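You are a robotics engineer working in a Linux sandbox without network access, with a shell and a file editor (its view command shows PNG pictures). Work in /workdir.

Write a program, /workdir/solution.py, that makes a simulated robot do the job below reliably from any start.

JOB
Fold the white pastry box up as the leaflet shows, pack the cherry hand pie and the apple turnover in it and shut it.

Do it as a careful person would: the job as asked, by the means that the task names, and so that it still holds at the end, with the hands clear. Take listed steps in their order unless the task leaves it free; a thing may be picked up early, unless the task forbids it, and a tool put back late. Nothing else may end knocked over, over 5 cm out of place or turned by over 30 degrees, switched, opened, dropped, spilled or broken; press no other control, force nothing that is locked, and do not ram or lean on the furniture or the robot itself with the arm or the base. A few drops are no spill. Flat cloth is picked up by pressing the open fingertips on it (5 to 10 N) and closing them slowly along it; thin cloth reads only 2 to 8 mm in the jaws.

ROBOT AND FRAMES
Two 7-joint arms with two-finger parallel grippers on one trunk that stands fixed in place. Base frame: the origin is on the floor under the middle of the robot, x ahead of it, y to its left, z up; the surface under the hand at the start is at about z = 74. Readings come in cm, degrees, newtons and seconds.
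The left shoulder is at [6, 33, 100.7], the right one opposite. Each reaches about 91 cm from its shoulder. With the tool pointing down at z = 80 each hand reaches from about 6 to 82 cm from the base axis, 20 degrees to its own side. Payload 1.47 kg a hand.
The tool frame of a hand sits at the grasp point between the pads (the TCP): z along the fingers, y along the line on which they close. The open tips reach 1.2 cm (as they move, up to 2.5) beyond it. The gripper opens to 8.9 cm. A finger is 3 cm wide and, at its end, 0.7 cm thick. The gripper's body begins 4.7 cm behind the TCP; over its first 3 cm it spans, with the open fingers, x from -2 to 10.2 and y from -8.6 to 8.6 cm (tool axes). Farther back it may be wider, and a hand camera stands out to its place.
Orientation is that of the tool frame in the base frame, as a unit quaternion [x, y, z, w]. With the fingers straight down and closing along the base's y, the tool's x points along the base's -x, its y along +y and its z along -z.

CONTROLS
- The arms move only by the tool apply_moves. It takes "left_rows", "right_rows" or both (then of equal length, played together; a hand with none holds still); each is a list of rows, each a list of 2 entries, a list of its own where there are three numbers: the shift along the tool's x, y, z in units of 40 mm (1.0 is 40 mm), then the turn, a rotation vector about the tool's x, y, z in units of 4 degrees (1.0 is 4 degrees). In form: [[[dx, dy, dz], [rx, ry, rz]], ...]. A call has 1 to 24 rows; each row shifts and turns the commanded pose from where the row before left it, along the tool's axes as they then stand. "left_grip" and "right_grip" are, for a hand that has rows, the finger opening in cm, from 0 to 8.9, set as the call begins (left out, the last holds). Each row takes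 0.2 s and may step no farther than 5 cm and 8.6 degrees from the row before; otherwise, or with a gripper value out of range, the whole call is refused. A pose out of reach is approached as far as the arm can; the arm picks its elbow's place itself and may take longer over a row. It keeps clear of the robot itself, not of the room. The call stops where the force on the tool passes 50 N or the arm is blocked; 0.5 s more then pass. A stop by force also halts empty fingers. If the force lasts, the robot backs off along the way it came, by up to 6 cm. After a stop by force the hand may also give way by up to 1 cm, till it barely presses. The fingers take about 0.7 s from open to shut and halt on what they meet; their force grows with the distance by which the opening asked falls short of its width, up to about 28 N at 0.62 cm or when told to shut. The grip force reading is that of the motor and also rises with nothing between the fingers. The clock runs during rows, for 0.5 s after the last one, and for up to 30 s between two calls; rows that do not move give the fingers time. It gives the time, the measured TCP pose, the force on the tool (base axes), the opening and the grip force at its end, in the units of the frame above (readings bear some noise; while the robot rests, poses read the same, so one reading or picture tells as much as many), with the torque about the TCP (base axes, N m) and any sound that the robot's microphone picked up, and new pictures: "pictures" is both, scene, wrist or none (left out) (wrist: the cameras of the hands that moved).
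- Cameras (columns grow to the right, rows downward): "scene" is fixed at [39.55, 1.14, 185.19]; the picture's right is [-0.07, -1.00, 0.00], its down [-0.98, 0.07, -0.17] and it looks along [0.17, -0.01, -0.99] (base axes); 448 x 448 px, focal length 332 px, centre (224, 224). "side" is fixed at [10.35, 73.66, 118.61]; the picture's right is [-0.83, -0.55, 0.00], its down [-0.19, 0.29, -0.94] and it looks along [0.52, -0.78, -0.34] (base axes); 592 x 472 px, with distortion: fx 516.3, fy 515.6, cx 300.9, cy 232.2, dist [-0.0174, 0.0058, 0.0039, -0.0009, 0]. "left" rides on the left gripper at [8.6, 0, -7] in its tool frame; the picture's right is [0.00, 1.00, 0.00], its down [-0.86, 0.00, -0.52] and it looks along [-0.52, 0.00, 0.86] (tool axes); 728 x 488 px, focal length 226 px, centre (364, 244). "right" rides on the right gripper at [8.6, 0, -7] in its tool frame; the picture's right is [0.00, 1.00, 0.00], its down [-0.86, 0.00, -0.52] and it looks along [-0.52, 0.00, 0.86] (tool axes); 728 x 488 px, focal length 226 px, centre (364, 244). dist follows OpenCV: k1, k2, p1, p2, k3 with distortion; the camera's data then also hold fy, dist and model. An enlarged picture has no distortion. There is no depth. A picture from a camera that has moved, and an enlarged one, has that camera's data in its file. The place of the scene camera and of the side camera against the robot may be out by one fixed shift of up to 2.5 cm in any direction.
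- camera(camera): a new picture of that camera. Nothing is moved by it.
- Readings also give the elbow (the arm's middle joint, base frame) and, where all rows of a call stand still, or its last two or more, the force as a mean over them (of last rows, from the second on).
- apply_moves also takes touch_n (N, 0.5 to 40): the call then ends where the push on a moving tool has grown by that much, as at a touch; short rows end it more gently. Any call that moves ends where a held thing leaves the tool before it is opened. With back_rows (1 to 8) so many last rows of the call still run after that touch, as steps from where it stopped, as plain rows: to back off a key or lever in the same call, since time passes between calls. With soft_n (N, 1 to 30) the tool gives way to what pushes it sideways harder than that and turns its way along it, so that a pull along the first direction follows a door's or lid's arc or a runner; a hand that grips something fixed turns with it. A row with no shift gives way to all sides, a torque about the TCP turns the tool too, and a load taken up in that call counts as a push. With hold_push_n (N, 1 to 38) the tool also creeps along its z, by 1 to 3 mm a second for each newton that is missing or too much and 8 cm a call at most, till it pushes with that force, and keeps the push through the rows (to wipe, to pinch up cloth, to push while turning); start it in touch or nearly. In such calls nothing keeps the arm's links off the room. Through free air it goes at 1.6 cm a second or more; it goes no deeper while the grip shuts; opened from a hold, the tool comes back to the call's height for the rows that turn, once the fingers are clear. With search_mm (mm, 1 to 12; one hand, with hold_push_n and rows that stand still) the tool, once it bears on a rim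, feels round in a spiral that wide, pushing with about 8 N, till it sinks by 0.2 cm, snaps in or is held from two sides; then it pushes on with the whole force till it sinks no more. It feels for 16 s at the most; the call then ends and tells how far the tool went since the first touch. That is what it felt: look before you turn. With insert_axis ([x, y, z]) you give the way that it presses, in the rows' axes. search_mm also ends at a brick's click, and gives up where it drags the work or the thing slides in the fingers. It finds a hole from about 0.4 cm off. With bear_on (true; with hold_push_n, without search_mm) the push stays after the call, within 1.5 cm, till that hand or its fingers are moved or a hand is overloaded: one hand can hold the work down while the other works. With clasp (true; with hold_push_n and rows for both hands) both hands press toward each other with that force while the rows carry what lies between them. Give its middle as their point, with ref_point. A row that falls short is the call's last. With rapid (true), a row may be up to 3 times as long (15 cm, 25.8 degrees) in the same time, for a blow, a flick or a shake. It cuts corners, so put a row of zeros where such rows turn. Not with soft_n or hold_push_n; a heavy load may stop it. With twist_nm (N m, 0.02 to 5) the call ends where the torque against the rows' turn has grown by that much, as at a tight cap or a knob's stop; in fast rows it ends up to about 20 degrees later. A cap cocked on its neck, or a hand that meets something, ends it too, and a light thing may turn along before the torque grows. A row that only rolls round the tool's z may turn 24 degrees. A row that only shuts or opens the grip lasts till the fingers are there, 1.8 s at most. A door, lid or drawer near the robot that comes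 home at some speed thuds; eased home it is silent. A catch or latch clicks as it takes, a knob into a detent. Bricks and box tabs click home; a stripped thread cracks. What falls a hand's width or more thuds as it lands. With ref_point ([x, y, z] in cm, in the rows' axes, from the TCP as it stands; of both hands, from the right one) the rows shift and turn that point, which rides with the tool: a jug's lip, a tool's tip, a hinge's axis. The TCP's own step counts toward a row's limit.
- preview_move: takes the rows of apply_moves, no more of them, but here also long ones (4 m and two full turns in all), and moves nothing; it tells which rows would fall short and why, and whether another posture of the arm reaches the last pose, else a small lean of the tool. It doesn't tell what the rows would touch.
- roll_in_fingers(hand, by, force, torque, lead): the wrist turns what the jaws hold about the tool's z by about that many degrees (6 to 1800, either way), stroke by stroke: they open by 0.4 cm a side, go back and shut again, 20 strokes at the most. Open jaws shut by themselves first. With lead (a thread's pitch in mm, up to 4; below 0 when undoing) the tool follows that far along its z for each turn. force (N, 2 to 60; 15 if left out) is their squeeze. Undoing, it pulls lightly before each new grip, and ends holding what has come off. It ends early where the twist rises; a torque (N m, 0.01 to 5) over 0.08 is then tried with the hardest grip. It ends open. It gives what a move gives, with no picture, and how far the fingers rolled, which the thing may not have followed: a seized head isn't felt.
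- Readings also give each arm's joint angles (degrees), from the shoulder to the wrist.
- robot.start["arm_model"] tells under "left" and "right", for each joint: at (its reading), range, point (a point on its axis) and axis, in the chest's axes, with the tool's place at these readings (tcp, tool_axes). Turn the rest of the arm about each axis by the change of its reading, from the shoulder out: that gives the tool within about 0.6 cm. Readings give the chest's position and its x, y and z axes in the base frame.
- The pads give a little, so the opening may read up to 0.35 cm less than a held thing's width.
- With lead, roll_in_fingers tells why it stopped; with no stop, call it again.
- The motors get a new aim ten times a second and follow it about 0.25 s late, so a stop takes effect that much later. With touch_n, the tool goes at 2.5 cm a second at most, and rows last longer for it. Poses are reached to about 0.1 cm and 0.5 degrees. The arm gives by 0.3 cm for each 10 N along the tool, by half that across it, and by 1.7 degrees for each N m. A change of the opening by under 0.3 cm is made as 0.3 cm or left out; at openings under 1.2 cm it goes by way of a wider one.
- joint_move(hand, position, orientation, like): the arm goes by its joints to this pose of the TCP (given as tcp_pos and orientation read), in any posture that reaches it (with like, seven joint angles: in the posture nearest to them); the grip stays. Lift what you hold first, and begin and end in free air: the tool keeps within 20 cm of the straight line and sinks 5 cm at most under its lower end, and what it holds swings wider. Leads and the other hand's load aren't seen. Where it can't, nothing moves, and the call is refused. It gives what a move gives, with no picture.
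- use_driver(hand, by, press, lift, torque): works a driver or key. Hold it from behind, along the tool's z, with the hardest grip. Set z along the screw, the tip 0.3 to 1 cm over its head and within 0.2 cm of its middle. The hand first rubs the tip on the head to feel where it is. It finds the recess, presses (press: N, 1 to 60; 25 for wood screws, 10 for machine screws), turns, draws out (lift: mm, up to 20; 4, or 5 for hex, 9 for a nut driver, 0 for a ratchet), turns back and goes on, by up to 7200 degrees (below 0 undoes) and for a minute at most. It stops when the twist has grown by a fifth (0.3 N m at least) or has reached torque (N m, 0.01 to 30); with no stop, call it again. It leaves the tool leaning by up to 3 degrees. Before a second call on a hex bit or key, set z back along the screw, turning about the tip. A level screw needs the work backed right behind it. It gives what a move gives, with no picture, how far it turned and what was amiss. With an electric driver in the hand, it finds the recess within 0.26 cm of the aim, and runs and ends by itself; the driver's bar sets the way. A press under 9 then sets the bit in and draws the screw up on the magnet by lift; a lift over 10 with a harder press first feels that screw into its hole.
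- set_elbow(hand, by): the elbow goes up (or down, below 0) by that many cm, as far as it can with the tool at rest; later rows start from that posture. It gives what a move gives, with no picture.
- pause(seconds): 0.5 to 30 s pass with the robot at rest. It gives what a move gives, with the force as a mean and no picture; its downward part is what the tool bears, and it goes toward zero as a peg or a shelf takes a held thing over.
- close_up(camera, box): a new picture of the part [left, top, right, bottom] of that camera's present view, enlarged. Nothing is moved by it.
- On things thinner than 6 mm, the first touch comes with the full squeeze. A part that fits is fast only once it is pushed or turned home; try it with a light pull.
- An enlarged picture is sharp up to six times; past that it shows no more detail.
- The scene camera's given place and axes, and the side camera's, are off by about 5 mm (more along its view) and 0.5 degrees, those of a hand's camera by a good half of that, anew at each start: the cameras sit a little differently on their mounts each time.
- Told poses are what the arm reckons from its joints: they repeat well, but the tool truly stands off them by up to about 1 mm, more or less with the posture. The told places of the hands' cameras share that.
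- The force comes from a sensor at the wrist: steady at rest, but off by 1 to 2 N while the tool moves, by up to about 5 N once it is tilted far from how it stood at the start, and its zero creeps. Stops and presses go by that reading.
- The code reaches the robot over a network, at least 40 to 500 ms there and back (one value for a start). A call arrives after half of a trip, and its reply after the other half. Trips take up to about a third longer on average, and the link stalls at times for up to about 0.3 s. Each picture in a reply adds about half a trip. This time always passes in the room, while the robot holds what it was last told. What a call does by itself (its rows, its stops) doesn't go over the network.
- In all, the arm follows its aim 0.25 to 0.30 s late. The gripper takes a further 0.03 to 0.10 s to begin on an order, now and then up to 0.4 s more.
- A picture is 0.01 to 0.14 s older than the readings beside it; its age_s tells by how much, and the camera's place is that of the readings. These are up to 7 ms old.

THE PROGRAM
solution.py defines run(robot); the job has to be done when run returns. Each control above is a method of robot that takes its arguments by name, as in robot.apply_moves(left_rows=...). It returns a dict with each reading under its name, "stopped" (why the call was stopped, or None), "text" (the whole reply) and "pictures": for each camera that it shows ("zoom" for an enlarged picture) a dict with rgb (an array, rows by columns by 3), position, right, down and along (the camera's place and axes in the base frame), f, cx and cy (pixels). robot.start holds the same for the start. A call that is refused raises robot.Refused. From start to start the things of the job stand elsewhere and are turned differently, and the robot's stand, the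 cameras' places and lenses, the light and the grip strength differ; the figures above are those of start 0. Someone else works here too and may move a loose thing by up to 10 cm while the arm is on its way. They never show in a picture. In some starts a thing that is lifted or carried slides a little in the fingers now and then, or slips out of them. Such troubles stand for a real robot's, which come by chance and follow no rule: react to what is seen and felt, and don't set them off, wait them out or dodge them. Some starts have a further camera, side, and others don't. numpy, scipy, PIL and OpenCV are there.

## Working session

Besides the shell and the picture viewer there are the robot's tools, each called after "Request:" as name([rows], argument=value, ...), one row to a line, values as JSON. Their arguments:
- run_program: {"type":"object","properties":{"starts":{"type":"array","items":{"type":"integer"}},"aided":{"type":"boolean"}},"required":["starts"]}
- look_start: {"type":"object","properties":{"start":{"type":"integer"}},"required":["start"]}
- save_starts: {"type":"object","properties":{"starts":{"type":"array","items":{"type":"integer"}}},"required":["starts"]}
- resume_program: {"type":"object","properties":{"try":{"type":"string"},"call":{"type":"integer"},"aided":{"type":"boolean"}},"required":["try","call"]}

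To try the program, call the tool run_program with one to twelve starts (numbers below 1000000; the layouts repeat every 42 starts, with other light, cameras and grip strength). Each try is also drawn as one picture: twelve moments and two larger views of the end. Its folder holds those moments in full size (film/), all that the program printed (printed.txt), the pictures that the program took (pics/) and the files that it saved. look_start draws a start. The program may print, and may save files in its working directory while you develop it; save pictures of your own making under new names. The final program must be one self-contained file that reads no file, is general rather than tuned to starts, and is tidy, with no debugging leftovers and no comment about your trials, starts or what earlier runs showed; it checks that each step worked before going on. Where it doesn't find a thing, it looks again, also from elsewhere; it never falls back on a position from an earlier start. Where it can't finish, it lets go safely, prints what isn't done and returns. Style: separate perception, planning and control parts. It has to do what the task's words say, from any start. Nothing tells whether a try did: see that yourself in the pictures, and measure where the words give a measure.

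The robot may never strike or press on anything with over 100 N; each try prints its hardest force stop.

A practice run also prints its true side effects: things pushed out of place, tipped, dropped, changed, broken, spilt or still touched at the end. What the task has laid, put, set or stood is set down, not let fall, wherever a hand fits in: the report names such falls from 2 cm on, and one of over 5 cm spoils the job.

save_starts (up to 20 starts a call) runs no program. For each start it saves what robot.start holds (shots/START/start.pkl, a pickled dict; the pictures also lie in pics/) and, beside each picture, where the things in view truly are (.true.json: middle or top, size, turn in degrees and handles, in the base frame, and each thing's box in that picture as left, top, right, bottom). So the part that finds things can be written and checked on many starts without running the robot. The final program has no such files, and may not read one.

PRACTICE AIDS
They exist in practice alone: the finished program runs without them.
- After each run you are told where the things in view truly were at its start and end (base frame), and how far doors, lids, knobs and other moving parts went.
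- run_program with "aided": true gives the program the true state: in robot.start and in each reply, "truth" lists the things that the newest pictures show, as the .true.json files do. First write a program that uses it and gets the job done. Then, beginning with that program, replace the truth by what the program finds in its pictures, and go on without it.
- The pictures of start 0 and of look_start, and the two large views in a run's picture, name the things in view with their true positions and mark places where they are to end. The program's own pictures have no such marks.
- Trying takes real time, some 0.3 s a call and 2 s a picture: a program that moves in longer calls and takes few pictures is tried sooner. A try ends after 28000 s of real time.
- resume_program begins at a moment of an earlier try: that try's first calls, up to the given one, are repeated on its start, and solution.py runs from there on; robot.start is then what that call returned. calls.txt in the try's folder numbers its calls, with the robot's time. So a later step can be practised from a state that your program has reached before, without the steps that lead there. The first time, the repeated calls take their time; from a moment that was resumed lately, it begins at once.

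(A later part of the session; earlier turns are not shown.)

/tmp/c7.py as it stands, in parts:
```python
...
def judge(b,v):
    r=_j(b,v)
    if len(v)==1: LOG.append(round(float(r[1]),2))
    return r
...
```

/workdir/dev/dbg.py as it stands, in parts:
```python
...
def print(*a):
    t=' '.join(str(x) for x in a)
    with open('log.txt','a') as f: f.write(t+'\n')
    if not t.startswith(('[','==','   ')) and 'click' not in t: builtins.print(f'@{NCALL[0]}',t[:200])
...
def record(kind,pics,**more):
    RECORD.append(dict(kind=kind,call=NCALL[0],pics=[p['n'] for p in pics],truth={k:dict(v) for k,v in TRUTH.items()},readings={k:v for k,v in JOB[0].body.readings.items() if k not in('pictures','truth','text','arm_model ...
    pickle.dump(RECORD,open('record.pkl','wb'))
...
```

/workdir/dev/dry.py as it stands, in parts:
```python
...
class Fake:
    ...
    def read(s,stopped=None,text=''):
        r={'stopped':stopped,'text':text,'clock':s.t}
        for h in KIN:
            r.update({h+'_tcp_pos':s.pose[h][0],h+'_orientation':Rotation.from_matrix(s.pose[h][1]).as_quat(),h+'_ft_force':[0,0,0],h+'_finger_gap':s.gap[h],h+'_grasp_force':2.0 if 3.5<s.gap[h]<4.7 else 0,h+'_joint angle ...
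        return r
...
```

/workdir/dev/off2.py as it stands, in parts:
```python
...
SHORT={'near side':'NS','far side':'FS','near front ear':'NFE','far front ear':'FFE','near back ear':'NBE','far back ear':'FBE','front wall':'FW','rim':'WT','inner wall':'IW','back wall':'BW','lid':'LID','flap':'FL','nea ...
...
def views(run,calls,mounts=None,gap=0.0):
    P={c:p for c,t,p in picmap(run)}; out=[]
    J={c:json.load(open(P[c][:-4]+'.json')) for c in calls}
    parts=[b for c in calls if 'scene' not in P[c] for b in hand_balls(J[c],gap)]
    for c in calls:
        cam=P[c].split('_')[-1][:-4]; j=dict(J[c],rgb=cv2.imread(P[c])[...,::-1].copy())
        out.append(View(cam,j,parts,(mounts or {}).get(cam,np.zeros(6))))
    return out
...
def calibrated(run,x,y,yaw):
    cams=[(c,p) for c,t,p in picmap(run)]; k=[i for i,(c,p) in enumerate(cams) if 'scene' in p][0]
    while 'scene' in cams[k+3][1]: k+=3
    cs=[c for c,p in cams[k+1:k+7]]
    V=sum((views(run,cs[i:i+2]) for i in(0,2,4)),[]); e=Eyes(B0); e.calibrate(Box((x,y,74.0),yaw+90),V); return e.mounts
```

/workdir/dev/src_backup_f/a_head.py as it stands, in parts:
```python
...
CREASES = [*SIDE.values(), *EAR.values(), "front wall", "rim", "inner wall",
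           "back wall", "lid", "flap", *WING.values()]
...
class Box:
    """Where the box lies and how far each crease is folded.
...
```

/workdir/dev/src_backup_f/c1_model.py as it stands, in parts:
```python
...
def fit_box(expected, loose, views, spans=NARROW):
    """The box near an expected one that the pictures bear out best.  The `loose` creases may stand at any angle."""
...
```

```bash
cd /workdir; sed -n '/^== 5/,/^== 6/p' runs/080_start37/log.txt | cut -c1-200 | grep -v 'out of reach' | tail -62
```

```text
== 5 locking the inner wall @166
   167 F tip [  0.  -19.2  10.2] f [ 2.6 -1.1 -0.2] gap 4.47/0.0 n=7 q [ 43   6 -53 139  57  65 -49] 
   168 F tip [ -0.1 -15.2   6.5] f [ 2.4 -1.5 -0.8] gap 4.53/0.0 n=4 q [ 47  13 -50 140  68  62 -54] 
   169 F tip [ -0.1 -15.2   6.5] f [ 3.3 -1.1 -0.4] gap 0.21/24.4 n=1 q [ 47  13 -50 140  68  62 -54] 
   170 F tip [  0.  -13.1   5.7] f [-3.1 -2.   3. ] gap 0.21/23.9 n=24 q [ 76  18 -44 128  -9  52  38] 
   171 F tip [  0.1 -13.7   7.1] f [-0.7 -3.8  3. ] gap 0.21/24.4 n=6 q [ 65   2 -45 140  10  37  13] 
   172 F tip [  0.  -13.7   7.1] f [ 0.4  0.7 -0.5] gap 3.99/0.0 n=1 q [ 65   2 -45 140  10  37  13] 
   173 F tip [ -0.1 -13.8  11.4] f [-0.1  0.3 -0.7] gap 3.99/0.2 n=3 q [ 64  -6 -44 138   2  45  18] 
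   174 R tip [-1.8 20.1 21.4] f [ 0.3 -0.1 -0.1] gap 0.00/22.3 n=19 q [ 17 -13   6 128   2  65  23] F tip [ -1.5 -21.   22.5] f [ 0.   0.8 -0.6] gap 0.00/22.4 n=19 q [ 56 -24 -38 131 -16  69  26] 
[175] set_elbow right [ 56 -24 -38 131 -16  69  26] -> [ 47 -21 -30 131 -11  68  23] dt 1.4 
[177] 448s lr (44.3,-3.5,90) WT=-3 IW=43 | q 0.96 err +0.13 +0.11 +0.4  cpu 1.2
   178 R tip [-0.1  4.   7.1] f [ 0.2 -0.2  0.2] gap 0.00/22.8 n=17 q [ 20  11  16 132  33  28  98] 
   179 R tip [0.1 4.  1.1] f [0.1 0.1 0.3] gap 0.00/22.9 n=11 q [ 19  20  18 132  37  19  91] 
   180 R tip [0.3 3.6 0.7] f [-4.7  7.4 21. ] gap 0.00/21.5 n=4 q [ 20  22  18 131  36  18  92] 
   181 R tip [0.3 3.6 0.7] f [-1.   1.6 20.6] gap 0.00/22.5 n=3 q [ 19  22  18 132  38  18  91] 
   182 F tip [ -1.6 -21.   22.6] f [-0.1  0.3 -0.9] gap 0.00/22.8 n=1 q [ 47 -21 -30 131 -11  68  22] 
[183] 462s r (44.5,-3.8,90)  | q 0.98 err +0.11 +0.09 +0.4  cpu 0.1
   184 F tip [-13.   -3.9   7.1] f [ 0.   0.5 -0.4] gap 0.00/22.9 n=7 q [ 56  -8 -11 150  -2  38  46] 
   185 F tip [-13.1  -4.    3. ] f [ 0.2  1.  -0.5] gap 0.00/22.2 n=7 q [ 56  -2 -11 152   0  29  44] 
   186 F tip [-10.6  -4.    3. ] f [-3.9  1.3 -0.1] gap 0.00/21.8 n=13 q [ 54   2 -12 148   1  30  40] 
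   187 F tip [-12.   -4.1   3. ] f [ 0.4  0.9 -0.5] gap 0.00/22.8 n=2 q [ 55   0 -12 150   0  30  44] 
   188 F tip [13.1 -4.   7.2] f [ 0.2  0.7 -0.6] gap 0.00/22.7 n=9 q [ 42  30 -19 101  12  51  18] 
   189 F tip [13.2 -4.   3. ] f [ 0.2  0.3 -0.2] gap 0.00/22.8 n=7 q [ 41  34 -17 102  13  46  17] 
   190 F tip [10.6 -4.   3. ] f [ 3.1  0.5 -0.5] gap 0.00/22.5 n=13 q [ 44  30 -18 108  12  43  19] 
   191 F tip [12.  -4.   2.9] f [ 0.5  0.6 -0.7] gap 0.00/22.5 n=2 q [ 42  32 -17 104  13  46  18] 
   192 F tip [ -1.5 -20.9  22.6] f [-0.1  0.5 -0.4] gap 0.00/22.9 n=9 q [ 40 -20 -24 131  -9  67  20] 
[193] 488s r (44.6,-3.9,90) NS=93 FS=91 NFE=90 FFE=88 | q 0.94 err +0.07 +0.01 +0.5  cpu 0.8
   194 F tip [  5.  -19.    7.6] f [ 2.3 -0.5 -0.4] gap 4.35/0.0 n=6 q [ 44  12 -44 131  49  52 -35] 
   195 F tip [  4.9 -19.    6.2] f [ 1.4 -0.4 -0.7] gap 4.35/0.1 n=3 q [ 43  14 -43 131  52  52 -38] 
   196 F tip [ 5.  -7.4  4.1] f [ 0.5 -0.1  1.2] gap 4.35/0.9 n=24 q [ 54  19 -35 128  52  40 -22] 
   197 F tip [ 5.  -7.2  2.1] f [-1.1 -0.2  1.3] gap 4.35/0.0 n=5 q [ 66  26 -42 124  35  39   0] 
   198 F tip [ 5.  -7.7  1.7] f [-0.8  1.8 -0.5] gap 3.21/0.9 n=3 q [ 69  28 -44 123  30  40   4] 
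   199 F tip [ 5.  -8.1  1.6] f [ 0.5  4.3 -1.1] gap 2.25/1.5 n=4 q [ 69  28 -44 124  30  39   4] 
   200 F tip [ 5.  -8.5  1.5] f [ 0.8  2.9 -1.2] gap 1.29/1.5 n=4 q [ 69  27 -44 125  30  39   3] stopped in row 4 (right hand): the held thing left the tool;
   201 F tip [ 5.  -8.6  1.5] f [0.3 3.9 0.1] gap 1.32/1.2 n=3 q [ 68  27 -44 125  30  38   3] 
   202 F tip [ 5.  -8.8  1.4] f [ 0.7  3.5 -0.3] gap 0.72/4.6 n=3 q [ 68  28 -44 124  30  40   3] 
   203 R tip [-6.6  2.4 10.8] f [0.2 0.2 0.3] gap 0.00/22.6 n=24 q [ 26  -4  22 149  21  11 -17] 
   204 R tip [-8.6  1.8 10.9] f [ 0.4  0.1 -0.1] gap 0.00/22.5 n=7 q [ 27  -6  24 154   0   5 -42] 
   205 R tip [-5.2 -8.5  6.9] f [ 0.1 -0.4 -0.1] gap 0.00/22.8 n=6 q [ 32  18  17 129 -53   8   5] 
   206 R tip [-5.2 -8.4  5.9] f [0.2 0.6 1.2] gap 0.00/22.9 n=12 q [ 35  20  14 129 -56   7   8] stopped in row 10 (left hand): the force on the tool changed
   207 R tip [-5.2 -8.4  5.8] f [-0.8  1.4  4.9] gap 0.00/22.8 n=3 q [ 35  20  14 129 -57   7   9] 
   208 R tip [-5.2 -8.4  5.8] f [-1.9  1.4  8.6] gap 0.00/22.9 n=3 q [ 35  20  13 129 -58   6  10] 
   209 R tip [-5.2 -8.5  5.7] f [-2.7  2.7 13.5] gap 0.00/23.1 n=3 q [ 36  20  13 129 -59   6  11] 
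   210 R tip [-5.2 -8.6  5.7] f [-3.7  4.2 17.9] gap 0.00/22.7 n=3 q [ 36  20  12 128 -60   6  12] 
   211 F tip [ 5.  -9.   1.4] f [ 2.3 -1.4 -0.8] gap 0.63/3.1 n=4 q [ 68  28 -44 124  30  40   3] 
   212 F tip [ 5.  -8.9  1.5] f [ 0.7  0.7 -0.6] gap 0.87/0.4 n=4 q [ 68  28 -44 124  30  40   3] 
   213 R tip [-5.2 -8.7  5.6] f [-4.   3.3 18.9] gap 0.00/22.3 n=3 q [ 37  20  12 128 -60   5  13] 
   214 F tip [ 5.  -9.   1.5] f [ 1.  -1.5  0.2] gap 0.63/21.3 n=4 q [ 68  27 -44 124  30  40   3] 
   215 F tip [ 5.  -8.9  1.4] f [ 0.   0.  -0.5] gap 0.93/0.9 n=4 q [ 68  28 -44 124  30  40   3] 
  !! 215 heard: click, click
   216 R tip [-8.3  1.7 11.1] f [ 0.2  0.1 -0.4] gap 0.00/22.6 n=8 q [ 22  -6  28 153  -2   6 -40] 
   217 F tip [ 5.  -8.9  1.4] f [ 0.3  0.4 -0.3] gap 3.00/0.0 n=2 q [ 68  28 -44 124  30  40   3] 
   218 F tip [ 5.  -8.9  9.4] f [ 0.   0.8 -0.7] gap 3.00/0.0 n=2 q [ 74  16 -52 123  17  48  12] 
   219 R tip [-8.3  1.8 22.8] f [ 0.2 -0.1 -0.4] gap 0.00/23.1 n=3 q [ 30 -22  20 144   9  30 -49] 
[220] joint_move left [ 30 -22  20 144   9  30 -49] -> [ 23 -13   1 127   0  66  25] dt 2.6 
   221 R tip [-1.7 19.9 22.5] f [ 0.7 -0.  -0.2] gap 0.00/22.3 n=6 q [ 23 -13   1 127   0  66  25] F tip [ -1.6 -21.   22.7] f [-0.3  0.3 -0.9] gap 0.00/22.2 n=6 q [ 69 -29 -48 130 -22  71  31] 
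[222] set_elbow right [ 69 -29 -48 130 -22  71  31] -> [ 49 -21 -32 131 -12  68  22] dt 1.5 
[224] 557s lr (44.6,-4.1,91) FW=89 WT=95 IW=91 | q 0.98 err +0.08 +0.13 +0.2  cpu 1.2
== 6 raising the back wall @224
```

```bash
cd /workdir; python3 dev/pm.py 078_start37 200 387 /tmp/a.png 4; python3 - <<'E'
import cv2
im=cv2.imread('/tmp/a.png'); print(im.shape)
E
for s in 31 34 37 40 41; do echo "== $s"; sed -n '/^== 5/,/^== 6/p' runs/080_start$s/log.txt | grep -E "R tip \[-(5|6|8)\.|click" | cut -c1-130 | awk '{a[NR]=$0} END{for(i=1;i<=NR;i++) if(i<=4||i>=NR-2) print a[i]}'; done
```

```text
(1608, 1600, 3)
== 31
   213 R tip [-6.5  2.3 10.6] f [-0.5  0.1 -0.3] gap 0.00/22.2 n=24 q [ 24   6  21 138  11  12 -12] 
   214 R tip [-8.6  1.7 10.7] f [-0.4  0.  -0.2] gap 0.00/22.2 n=7 q [ 25   4  22 143 -11   7 -36] 
   215 R tip [-5.2 -8.4  7. ] f [-0.6  0.3 -0.4] gap 0.00/22.5 n=6 q [ 41  24   9 121 -34   9 -13] 
   216 R tip [-5.2 -8.4  5.9] f [-0.5  0.7  0.7] gap 0.00/22.4 n=12 q [ 42  25   7 120 -35   8 -12] stopped in row 11 (left hand):
  !! 225 heard: click, click
   226 R tip [-8.3  1.8 11. ] f [-0.6  0.2 -0.8] gap 0.00/22.7 n=8 q [ 24   3  22 143 -13   7 -35] 
   229 R tip [-8.3  1.8 22.9] f [-0.3  0.4 -1.1] gap 0.00/22.6 n=3 q [ 25 -12  23 135   6  29 -50] 
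== 34
   210 R tip [-8.6  1.8 10.7] f [ 0.4  0.2 -0.4] gap 0.00/18.7 n=3 q [ 21   2  26 145  -4   6 -45] 
   211 R tip [-5.1 -8.5  7.1] f [ 0.  -0.1  0.3] gap 0.00/18.5 n=6 q [ 40  22  10 123 -34   8 -15] 
   212 R tip [-5.1 -8.5  5.8] f [0.6 0.6 1.1] gap 0.00/19.0 n=12 q [ 42  24   8 123 -36   6 -13] stopped in row 12 (right hand): t
   213 R tip [-5.1 -8.6  5.8] f [0.8 0.2 4.2] gap 0.00/18.2 n=3 q [ 42  24   7 123 -36   6 -12] 
  !! 221 heard: click, click
   222 R tip [-8.2  1.7 11. ] f [ 0.8  0.4 -0.6] gap 0.00/18.7 n=8 q [ 17   2  30 145  -5   7 -45] 
   225 R tip [-8.3  1.8 22.8] f [-0.   0.2 -0.2] gap 0.00/18.3 n=3 q [ 19 -14  28 136  12  29 -58] 
== 37
   203 R tip [-6.6  2.4 10.8] f [0.2 0.2 0.3] gap 0.00/22.6 n=24 q [ 26  -4  22 149  21  11 -17] 
   204 R tip [-8.6  1.8 10.9] f [ 0.4  0.1 -0.1] gap 0.00/22.5 n=7 q [ 27  -6  24 154   0   5 -42] 
   205 R tip [-5.2 -8.5  6.9] f [ 0.1 -0.4 -0.1] gap 0.00/22.8 n=6 q [ 32  18  17 129 -53   8   5] 
   206 R tip [-5.2 -8.4  5.9] f [0.2 0.6 1.2] gap 0.00/22.9 n=12 q [ 35  20  14 129 -56   7   8] stopped in row 10 (left hand): th
  !! 215 heard: click, click
   216 R tip [-8.3  1.7 11.1] f [ 0.2  0.1 -0.4] gap 0.00/22.6 n=8 q [ 22  -6  28 153  -2   6 -40] 
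   219 R tip [-8.3  1.8 22.8] f [ 0.2 -0.1 -0.4] gap 0.00/23.1 n=3 q [ 30 -22  20 144   9  30 -49] 
== 40
   209 R tip [-6.5  2.2 10.7] f [ 0.2 -0.5 -0.2] gap 0.00/17.5 n=24 q [ 24   5  21 139   9  12 -10] 
   210 R tip [-8.6  1.7 10.9] f [ 0.5 -0.6  0.6] gap 0.00/17.0 n=7 q [ 24   3  22 143 -11   7 -36] 
   211 R tip [-5.2 -8.5  6.9] f [0.  0.  0.1] gap 0.00/16.9 n=6 q [ 40  24   8 121 -34   9 -12] 
   212 R tip [-5.2 -8.5  5.9] f [ 0.2 -0.3  1.2] gap 0.00/17.0 n=12 q [ 42  25   7 121 -36   7 -11] stopped in row 10 (left hand):
  !! 221 heard: click, click
   222 R tip [-8.3  1.7 11. ] f [ 0.3 -0.3 -0.1] gap 0.00/17.3 n=8 q [ 25   3  20 142 -16   8 -32] 
   225 R tip [-8.3  1.8 22.8] f [-0.3 -0.5 -0.2] gap 0.00/16.8 n=3 q [ 27 -12  20 135   4  29 -48] 
== 41
   214 R tip [-8.6  1.6 10.5] f [ 0.3 -2.   0.2] gap 0.00/22.2 n=3 q [ 30  12  14 133 -11   9 -40] 
   215 R tip [-5.1 -8.4  7.1] f [ 0.1 -2.1  0.3] gap 0.00/22.8 n=6 q [ 43  30   6 110 -20  12 -27] 
   216 R tip [-5.1 -8.4  5.7] f [ 0.3 -1.4  1.3] gap 0.00/23.2 n=12 q [ 44  32   5 110 -21  10 -26] stopped in row 12 (left hand):
   217 R tip [-5.1 -8.4  5.7] f [-0.6 -0.4  4.3] gap 0.00/22.4 n=3 q [ 44  32   5 111 -21  10 -26] 
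   223 R tip [-5.  -8.5  5.6] f [-3.5  2.2 16.8] gap 0.00/22.1 n=3 q [ 44  32   4 111 -21   8 -26] 
  !! 226 heard: click, click
   227 R tip [-8.4  1.8 10.8] f [ 0.3 -1.8  0.1] gap 0.00/22.5 n=8 q [ 31  11  13 132 -14  10 -36] 
```

View /tmp/a.png

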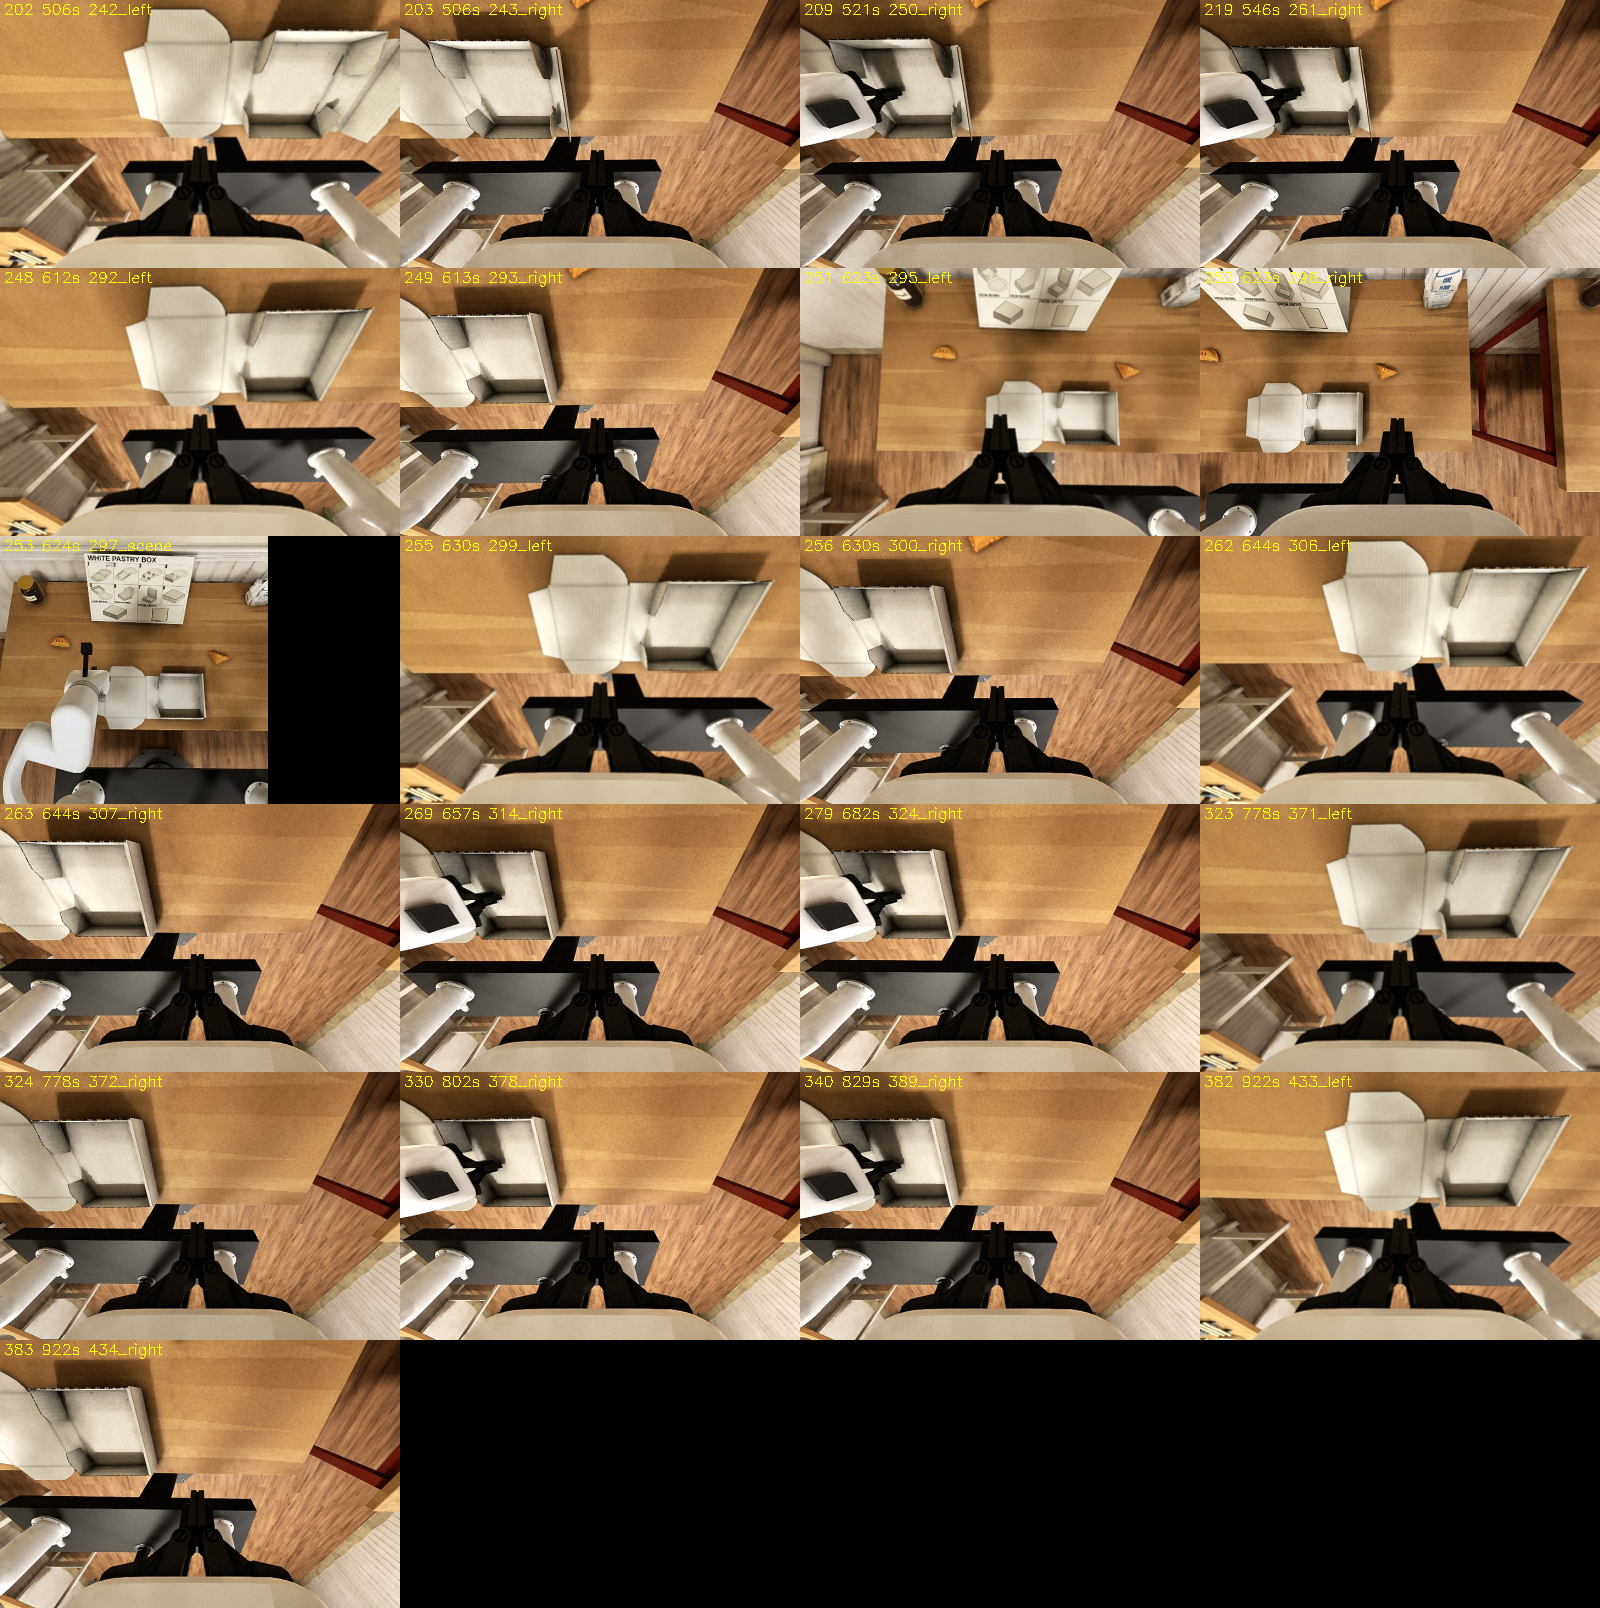

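```bash
cd /workdir; python3 - <<'E'
import pickle
for s in (31,34,37,40,41):
    R=pickle.load(open(f'runs/080_start{s}/record.pkl','rb')); S=pickle.load(open(f'runs/080_start{s}/states.pkl','rb'))
    c=S[6]['call']
    r=[r for r in R if r['call']<=c][-1]
    print(s,c,{k:r['truth'][k]['now'] for k in('front wall','wall top','inner wall') if k in r['truth']})
E
cat > /tmp/c8.py <<'E'
exec(open('/workdir/dev/off2.py').read())
run='078_start37'
def sh(b): return 'NONE' if b is None else f"({b.origin[0]:.1f},{b.origin[1]:.1f},{b.heading:.1f}) "+' '.join(f"{SHORT[c]}={b.angles[c]:.0f}" for c in CREASES)
A=dict.fromkeys(CREASES,0.0); A.update({'near side':92,'far side':91,'near front ear':88,'far front ear':88,'near back ear':79,'far back ear':79,'front wall':41,'rim':-3,'inner wall':43})
for name,M in (('told',None),('calibrated',calibrated(run,58.1,9.5,50.0))):
  for cs in ([248,249],[255,256],[323,324]):
    V=views(run,cs,M); ex=Box((44.5,-3.8,74.0),90.0,A)
    b=fit_box(ex,set(CREASES),V); print(name,cs,sh(b),round(float(judge(b,V)[1]),2))
E
python3 /tmp/c8.py
```

```text
31 233 {'front wall': 89.5, 'wall top': 88.3, 'inner wall': 90.9}
34 229 {'front wall': 89.5, 'wall top': 88.3, 'inner wall': 90.9}
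37 224 {'front wall': 89.5, 'wall top': 89.9, 'inner wall': 89.3}
40 229 {'front wall': 89.5, 'wall top': 88.2, 'inner wall': 91.0}
41 233 {'front wall': 89.5, 'wall top': 88.4, 'inner wall': 90.8}
told [248, 249] (45.4,-3.2,89.9) NS=85 FS=90 NFE=84 FFE=86 NBE=81 FBE=81 FW=79 WT=101 IW=84 BW=17 LID=-20 FL=2 NW=0 FWG=-3 0.79
told [255, 256] (45.4,-3.2,89.9) NS=86 FS=90 NFE=84 FFE=86 NBE=81 FBE=88 FW=79 WT=102 IW=83 BW=17 LID=-20 FL=2 NW=1 FWG=-2 0.78
told [323, 324] (43.3,-3.2,91.2) NS=86 FS=90 NFE=84 FFE=86 NBE=81 FBE=82 FW=79 WT=107 IW=77 BW=16 LID=-19 FL=3 NW=0 FWG=-2 0.82
calibrated [248, 249] (45.3,-3.5,90.5) NS=90 FS=94 NFE=86 FFE=87 NBE=75 FBE=83 FW=90 WT=93 IW=93 BW=2 LID=-2 FL=2 NW=0 FWG=-2 0.97
calibrated [255, 256] (45.2,-3.5,90.2) NS=92 FS=92 NFE=86 FFE=86 NBE=76 FBE=84 FW=90 WT=94 IW=92 BW=1 LID=-1 FL=2 NW=-0 FWG=2 0.99
calibrated [323, 324] (43.1,-3.5,91.6) NS=91 FS=93 NFE=86 FFE=86 NBE=75 FBE=84 FW=90 WT=100 IW=79 BW=0 LID=-0 FL=5 NW=0 FWG=2 0.98
```

```bash
cd /workdir; for s in 31 34 37 40 41; do echo "== $s"; sed -n '/^== 9/,/^== 11/p' runs/080_start$s/log.txt | grep -E "gap [45]\.[0-9]+/|^== |pastries" | sed -E 's/ +([0-9]+) ([FR]) tip \[([^]]*)\] f \[[^]]*\] gap ([0-9.\/]+) .*/\4/; s/^\[[0-9]+\] pastries/\nP/' | tr '\n' ' ' | sed 's/==/\n  /g' | cut -c1-900; echo; done
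```

```text
== 31

   9 packing the cherry hand pie @364  P c [67.1 41.4] 119 err 0.2 +1 5.89/0.1 5.60/0.1 5.28/0.1 4.99/0.0 4.73/0.9 4.44/8.6 4.55/3.8 4.41/2.7 4.41/2.6 4.41/3.0 4.41/3.8 5.39/0.1 5.39/0.1  P c [52.1 -2.8] 86 err 0.0 -3 
   10 packing the apple turnover @390  P a [ 71.2 -37.3] -122 err 0.2 +3 5.80/0.0 5.48/0.1 5.19/0.0 4.87/2.0 4.73/3.0 4.73/2.4 4.67/1.6 4.67/1.4 4.67/1.5 4.67/1.7 4.67/2.1 4.73/1.8 5.68/0.1 5.68/0.1  P c [52.  -3.2] 92 err 0.4 +3 a [44.8 -2.7] -90 err 0.1 +0 
   11 shutting the box @418 

== 34

   9 packing the cherry hand pie @359  P c [72. 43.] 49 err 0.2 +1 5.97/0.0 5.64/0.1 5.32/0.0 5.04/0.0 4.77/0.5 4.52/1.9 4.52/1.5 4.52/1.3 4.52/2.2 4.52/2.0 4.52/1.7 4.52/1.4 5.53/0.0 5.53/0.0  P c [44.7  2.9] 86 err 0.2 -4 
   10 packing the apple turnover @386  P a [ 68.4 -42.1] -90 err 0.4 +0 5.87/0.0 5.57/0.0 5.28/0.7 4.88/1.0 4.67/2.6 4.67/2.4 4.67/2.0 4.67/1.7 4.67/1.9 4.67/2.1 5.64/0.0 5.64/0.0  P c [44.5  2.9] 92 err 0.2 +2 a [51.9  2.9] -90 err 0.5 +1 
   11 shutting the box @412 

== 37

   9 packing the cherry hand pie @348  P c [70.1 49.1] -95 err 0.0 +2 5.91/0.1 5.61/0.0 5.31/0.4 5.04/0.3 4.77/1.4 4.53/3.4 4.53/2.9 4.47/2.8 4.47/2.5 4.47/2.2 4.47/2.3 4.47/2.7 5.43/0.1 5.43/0.0  P c [40.2 -6.6] -85 err 0.2 +5 
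   10 packing the apple turnover @375  P a [ 62.1 -21.4] 70 err 0.4 +2 5.79/0.0 5.52/0.1 5.19/0.2 4.92/1.2 4.65/2.9 4.65/3.2 4.65/2.5 4.65/2.8 4.65/2.6 4.65/3.2 5.61/0.1 5.61/0.1  P c [40.5 -6.9] -90 err 0.3 +0 a [47.4 -6.3] 86 err 0.1 -2 
   11 shutting the box @401 

== 40

   9 packing the cherry hand pie @374  P c [69.9 30.7] 86 err 0.1 -2 5.91/0.1 5.61/0.1 5.31/0.1 5.02/0.1 4.75/1.5 4.72/0.6 4.59/5.2 4.52/2.9 4.52/2.7 4.52/3.1 4.52/2.8 5.48/0.1 5.48/0.0  P c [51.8 -2.4] 86 err 0.3 -4 
   10 packing the apple turnover @400  P a [ 72.4 -32.4] -155 err 0.4 -2 5.81/0.0 5.51/0.5 5.25/0.6 5.02/1.1 4.88/12.8 4.69/3.2 4.69/3.0 4.69/3.6 4.69/3.4 4.69/2.7 4.69/3.0 5.64/0.1 5.64/0.0  P c [51.8 -2.7] 86 err 0.1 -4 a [44.8 -2.7] 92 err 0.3 +2 
   11 shutting the box @428 

== 41

   9 packing the cherry hand pie @367  P c [71.3 38.8] -63 err 0.3 +2 5.90/0.1 5.62/0.0 5.33/0.1 5.00/0.2 4.75/1.2 4.46/3.2 4.46/3.7 4.46/3.3 4.46/3.0 4.46/2.7 4.46/2.9 5.44/0.0 5.44/0.0  P c [55.5  2.1] -85 err 0.5 +1 
   10 packing the apple turnover @393  P a [ 71.2 -39.6] 16 err 0.4 +3 5.80/0.0 5.51/0.5 5.18/0.1 4.97/1.0 4.72/3.1 4.72/3.4 4.72/3.0 4.72/2.5 4.72/3.1 4.72/2.9 4.72/2.7 5.76/0.0 5.76/0.1  P c [55.5  2.6] -85 err 0.2 +1 a [48.5  1.5] -85 err 0.3 +2 
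   11 shutting the box @420 
```

```bash
cd /workdir; for s in 34 40; do tail -120 runs/078_start$s/calls.txt | awk '{printf "%s:%s:%s ", $1,$2,substr($4,1,3)}' | fold -w 220; echo; echo; done
```

```text
341:712.7:app 342:718.1:app 343:720.9:app 344:724.1:app 345:725.5:app 346:728.1:app 347:731.7:app 348:731.8:cam 349:732.1:cam 350:737.2:app 351:737.3:cam 352:737.5:cam 353:737.6:cam 354:742.9:app 355:743.8:set 356:743.9:
cam 357:744.1:cam 358:748.5:app 359:750.1:app 360:752.6:app 361:753.8:app 362:757.8:app 363:759.0:app 364:760.0:app 365:763.1:app 366:763.2:cam 367:763.4:cam 368:767.6:app 369:770.5:app 370:771.8:app 371:775.9:app 372:77
8.2:app 373:786.8:app 374:794.2:app 375:800.1:app 376:801.7:app 377:806.1:app 378:806.9:app 379:807.8:app 380:812.4:app 381:812.5:cam 382:812.6:cam 383:816.5:app 384:816.6:cam 385:816.8:cam 386:817.0:cam 387:819.4:joi 38
8:822.0:app 389:822.1:cam 390:824.6:app 391:828.0:app 392:829.2:app 393:830.2:app 394:831.2:app 395:832.2:app 396:833.2:app 397:834.5:app 398:836.1:app 399:837.0:app 400:842.5:app 401:844.1:app 402:846.9:app 403:850.2:ap
p 404:851.4:app 405:853.0:app 406:853.1:cam 407:858.0:app 408:858.1:cam 409:858.3:cam 410:860.6:app 411:860.7:cam 412:860.9:cam 413:861.1:cam 414:863.8:joi 415:865.7:app 416:865.8:cam 417:867.5:app 418:871.0:app 419:872.
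2:app 420:873.2:app 421:874.3:app 422:875.3:app 423:876.3:app 424:877.3:app 425:878.9:app 426:879.9:app 427:884.9:app 428:888.4:app 429:892.1:app 430:893.3:app 431:894.9:app 432:895.0:cam 433:899.3:app 434:899.4:cam 435:
899.6:cam 436:900.7:app 437:900.8:cam 438:901.0:cam 439:904.4:app 440:907.2:app 441:908.5:app 442:912.7:app 443:914.1:app 444:921.1:app 445:924.6:app 446:926.0:app 447:927.2:app 448:929.6:app 449:931.6:app 450:933.3:app 
451:938.3:app 452:939.9:app 453:941.1:app 454:942.5:app 455:944.0:app 456:947.9:app 457:952.1:app 458:952.2:cam 459:952.4:cam 460:954.6:cam 

394:887.4:app 395:890.8:app 396:892.2:app 397:894.0:app 398:894.2:cam 399:898.7:app 400:898.9:cam 401:899.3:cam 402:901.8:app 403:902.0:cam 404:902.4:cam 405:902.8:cam 406:905.4:joi 407:907.5:app 408:907.7:cam 409:909.6:
app 410:913.2:app 411:914.6:app 412:915.7:app 413:916.9:app 414:918.1:app 415:919.2:app 416:921.1:app 417:922.8:app 418:923.8:app 419:929.6:app 420:932.9:app 421:934.2:app 422:935.4:app 423:936.6:app 424:937.8:app 425:93
8.9:app 426:940.1:app 427:941.3:app 428:942.6:app 429:943.8:app 430:944.0:cam 431:949.1:app 432:949.4:cam 433:949.7:cam 434:952.4:app 435:952.6:cam 436:953.0:cam 437:953.4:cam 438:956.2:joi 439:958.2:app 440:958.4:cam 44
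1:960.4:app 442:963.9:app 443:965.3:app 444:966.5:app 445:967.6:app 446:968.8:app 447:970.0:app 448:971.9:app 449:973.6:app 450:975.0:app 451:976.1:app 452:977.3:app 453:978.5:app 454:979.6:app 455:980.8:app 456:982.0:ap
p 457:983.4:app 458:985.0:app 459:985.2:cam 460:990.3:app 461:990.5:cam 462:990.9:cam 463:993.2:app 464:993.4:cam 465:993.8:cam 466:994.1:cam 467:997.3:joi 468:999.2:app 469:999.5:cam 470:1001.4:app 471:1004.9:app 472:10
06.3:app 473:1007.5:app 474:1008.6:app 475:1009.8:app 476:1011.0:app 477:1012.7:app 478:1014.5:app 479:1015.5:app 480:1017.0:app 481:1019.6:app 482:1023.1:app 483:1024.5:app 484:1026.3:app 485:1026.5:cam 486:1031.6:app 4
87:1031.8:cam 488:1032.2:cam 489:1033.7:app 490:1033.9:cam 491:1034.2:cam 492:1037.9:app 493:1040.9:app 494:1042.2:app 495:1046.6:app 496:1048.4:app 497:1055.6:app 498:1059.4:app 499:1060.8:app 500:1062.4:app 501:1065.0:
app 502:1067.2:app 503:1069.0:app 504:1074.0:app 505:1075.8:app 506:1077.2:app 507:1078.5:app 508:1080.3:app 509:1084.2:app 510:1088.6:app 511:1088.8:cam 512:1089.2:cam 513:1091.6:cam 
```

```bash
cd /workdir; python3 dev/pm.py 078_start34 389 432 /tmp/a.png 4; python3 dev/pm.py 078_start40 408 485 /tmp/b.png 4 right; python3 - <<'E'
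import cv2,numpy as np
a,b=cv2.imread('/tmp/a.png'),cv2.imread('/tmp/b.png'); cv2.imwrite('/tmp/a.png',np.vstack([a,b]))
E
```

```text
(no output)
```

View /tmp/a.png

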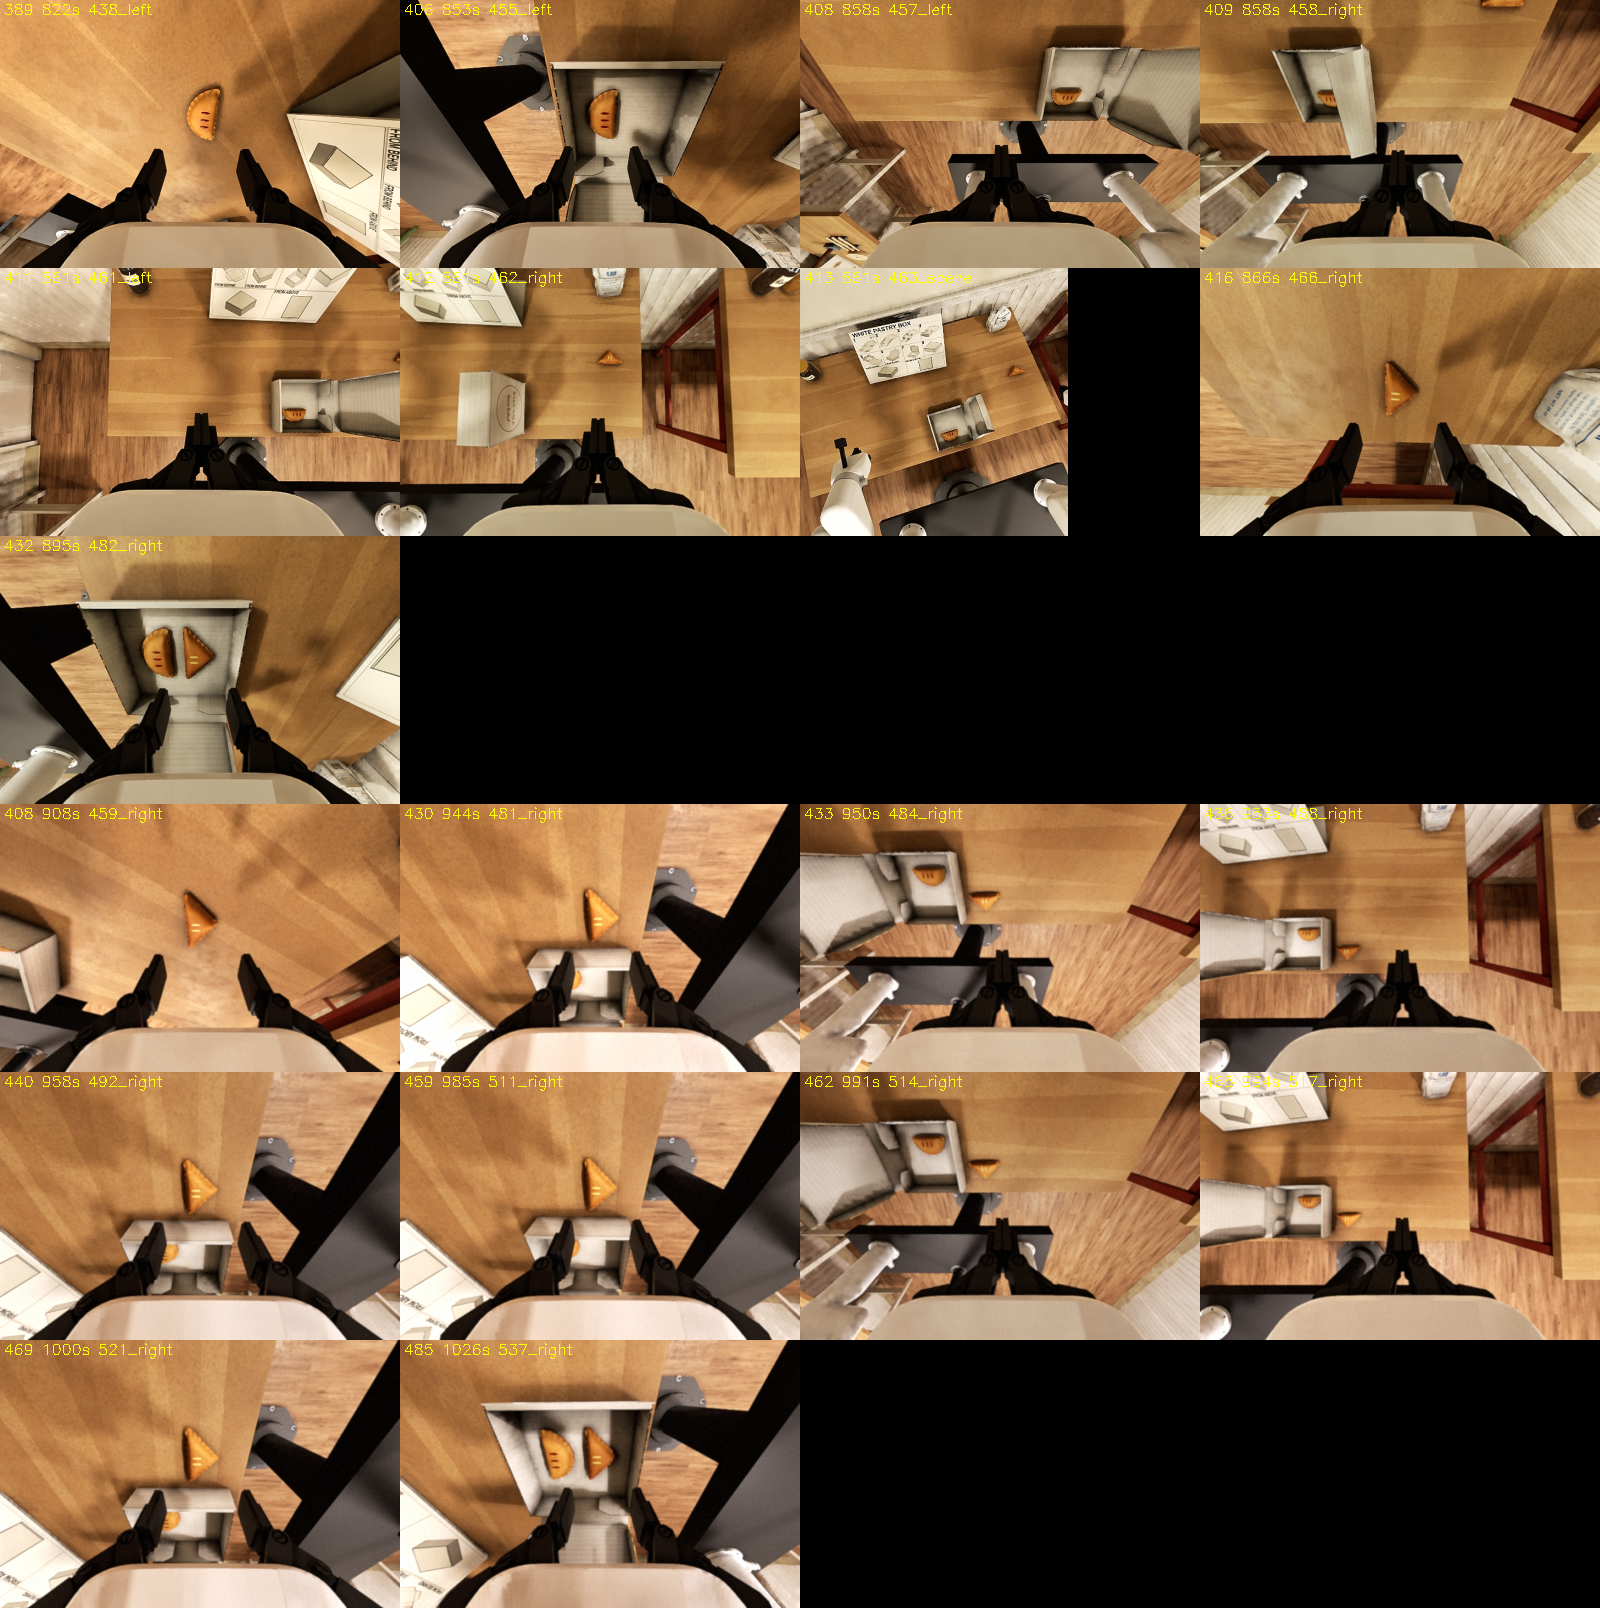

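```bash
cd /workdir; for s in 34 40; do echo "== $s"; sed -n '/^== 10/,/^== 11/p' runs/080_start$s/log.txt | grep -E "gap [4567]\." | cut -c1-150; done; grep -n "TIP\b" -r dev/*.md notes* 2>/dev/null | head; ls dev
```

```text
== 34
   392 R tip [20.4 43.7  9.9] f [ 0.4 -0.1 -0.5] gap 7.16/0.1 n=6 q [  -9   36    1   83   -1   60 -101] 
   394 R tip [20.6 43.6  6.9] f [ 0.3 -0.  -0.3] gap 7.16/0.1 n=2 q [ -8  39   0  84   0  57 -98] 
   395 R tip [20.5 43.7  0. ] f [0.4 0.3 0. ] gap 7.16/0.0 n=12 q [ -9  45   1  86   0  49 -98] 
   396 R tip [20.5 43.8 -0.1] f [0.5 0.3 0.1] gap 6.16/0.0 n=2 q [ -9  45   1  86   0  49 -98] 
   397 R tip [20.5 43.7 -0.1] f [ 0.5  0.1 -0.1] gap 5.87/0.0 n=2 q [ -9  45   1  86   0  49 -98] 
   398 R tip [20.5 43.7 -0.1] f [ 0.5  0.4 -0.4] gap 5.57/0.0 n=2 q [ -9  45   1  86   0  49 -98] 
   399 R tip [20.5 43.7 -0.1] f [ 0.9  0.1 -0.1] gap 5.28/0.7 n=2 q [ -9  45   1  86   0  49 -98] 
   400 R tip [20.5 43.7 -0. ] f [0.2 0.2 0.1] gap 4.88/1.0 n=2 q [ -9  45   1  86   0  49 -98] 
   401 R tip [20.5 43.7 -0. ] f [0.5 0.1 0.1] gap 4.67/2.6 n=2 q [ -9  45   1  86   0  49 -98] 
   402 R tip [20.5 43.7 -0. ] f [0.4 0.3 0.2] gap 4.67/2.4 n=5 q [ -9  45   1  86   0  49 -98] 
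   403 R tip [20.4 43.8  1.2] f [ 0.4 -0.  -0.8] gap 4.67/2.0 n=1 q [ -9  44   1  86   0  50 -98] 
   404 R tip [17.3  8.1  1.2] f [ 1.1  0.6 -0.6] gap 4.67/1.7 n=22 q [ 21  48   4  78  -4  54 -63] 
   405 R tip [ 3.6 -0.9  7.1] f [ 0.6  0.5 -1. ] gap 4.67/1.9 n=14 q [ 31  30   7 100  -5  51 -48] 
   406 R tip [ 3.6 -0.9  0.2] f [0.  0.2 1. ] gap 4.67/2.1 n=12 q [ 33  36   5 101  -4  43 -48] 
   407 R tip [ 3.6 -0.9  0.1] f [ 0.4 -0.   0.1] gap 5.64/0.0 n=2 q [ 33  37   5 101  -4  43 -48] 
   408 R tip [ 3.6 -0.9 10.9] f [ 0.5  0.4 -1. ] gap 5.64/0.0 n=5 q [ 32  27   7  97  -4  56 -49] 
== 40
   406 F tip [ 24.1 -30.8  10. ] f [-0.1  0.   0.3] gap 7.19/0.0 n=6 q [  2  45  -2  69   1  67 -30] 
   408 F tip [ 24.1 -30.8   6.9] f [-0.1  0.5  0. ] gap 7.19/0.1 n=2 q [  2  47  -2  71   2  62 -26] 
   409 F tip [ 24.1 -30.7  -0.1] f [-0.3  0.4  0.2] gap 7.19/0.0 n=12 q [  2  52  -2  74   2  54 -26] 
   410 F tip [ 24.1 -30.8  -0.1] f [-0.2  0.4  0.2] gap 6.11/0.0 n=2 q [  2  52  -2  74   2  54 -26] 
   411 F tip [ 24.1 -30.8  -0.1] f [-0.4  0.5  0.1] gap 5.81/0.0 n=2 q [  2  52  -2  74   2  54 -26] 
   412 F tip [ 24.1 -30.8  -0.1] f [-0.3  0.5  0.2] gap 5.51/0.5 n=2 q [  2  52  -2  74   2  54 -26] 
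   413 F tip [ 24.1 -30.8  -0.1] f [-0.4  0.7  0.4] gap 5.25/0.6 n=2 q [  2  52  -2  74   2  54 -26] 
   414 F tip [ 24.1 -30.8  -0.1] f [-0.4  0.9  1.1] gap 5.02/1.1 n=2 q [  2  52  -2  74   2  54 -26] 
   415 F tip [ 24.  -30.8  -0.1] f [-0.2  0.4  2. ] gap 4.88/12.8 n=2 q [  2  52  -2  74   2  54 -26] 
   416 F tip [ 24.  -30.8  -0. ] f [-0.5  0.5  1.1] gap 4.69/3.2 n=5 q [  2  52  -2  74   2  54 -26] 
   417 F tip [ 24.1 -30.8   1. ] f [-0.1  0.2 -0.1] gap 4.69/3.0 n=1 q [  2  51  -2  74   2  55 -26] 
   418 F tip [ 11.2 -26.6   1.2] f [-0.6  0.3 -0.5] gap 4.69/3.6 n=24 q [ 28  31 -25 112  20  41  81] 
   419 F tip [ -3.6 -16.1   1.2] f [-0.3  0.5 -0.2] gap 4.69/3.4 n=10 q [ 48  12 -26 140  11  30 103] 
   421 F tip [-3.6 -0.8  6.9] f [-0.2  0.2 -0.6] gap 4.69/2.7 n=11 q [ 57  15 -19 122   7  43 123] 
   422 F tip [-3.5 -0.8  0.2] f [-0.6  0.6 -0.4] gap 4.69/3.0 n=12 q [ 54  24 -16 124  11  34 120] 
   423 F tip [-3.5 -0.8  0.2] f [-0.1  0.4  0.3] gap 5.64/0.1 n=2 q [ 54  24 -16 124  11  34 120] 
   424 F tip [-3.5 -0.9 11. ] f [-0.2  0.7  0.2] gap 5.64/0.0 n=5 q [ 56  11 -19 120   4  49 125] 
_res.py
aided.py
data.py
dbg.py
dry.py
e1.py
e10.py
e11.py
e12.py
e13.py
e14.py
e15.py
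e16.py
e17.py
e18.py
e19.py
e2.py
e20.py
e21.py
e22.py
e23.py
e24.py
e25.py
e26.py
e27.py
e3.py
e30.py
e31.py
e32.py
e4.py
e5.py
e6.py
e7.py
e8.py
e9.py
g1.py
g2.py
h23.py
kin.py
lib0.py
lib1.py
mk.sh
mos.py
off2.py
offline.py
p1.py
pl.py
pm.py
pt.py
rep.sh
res.py
res2.py
show.py
solution_078.py
src_backup_a
src_backup_b
src_backup_c
src_backup_d
src_backup_e
src_backup_f
t1.py
t2.py
t3.py
t4.py
t5.py
t6.py
t7.py
t8.py
t9.py
top.py
util.py
x1.py
x2.py
z.py
```

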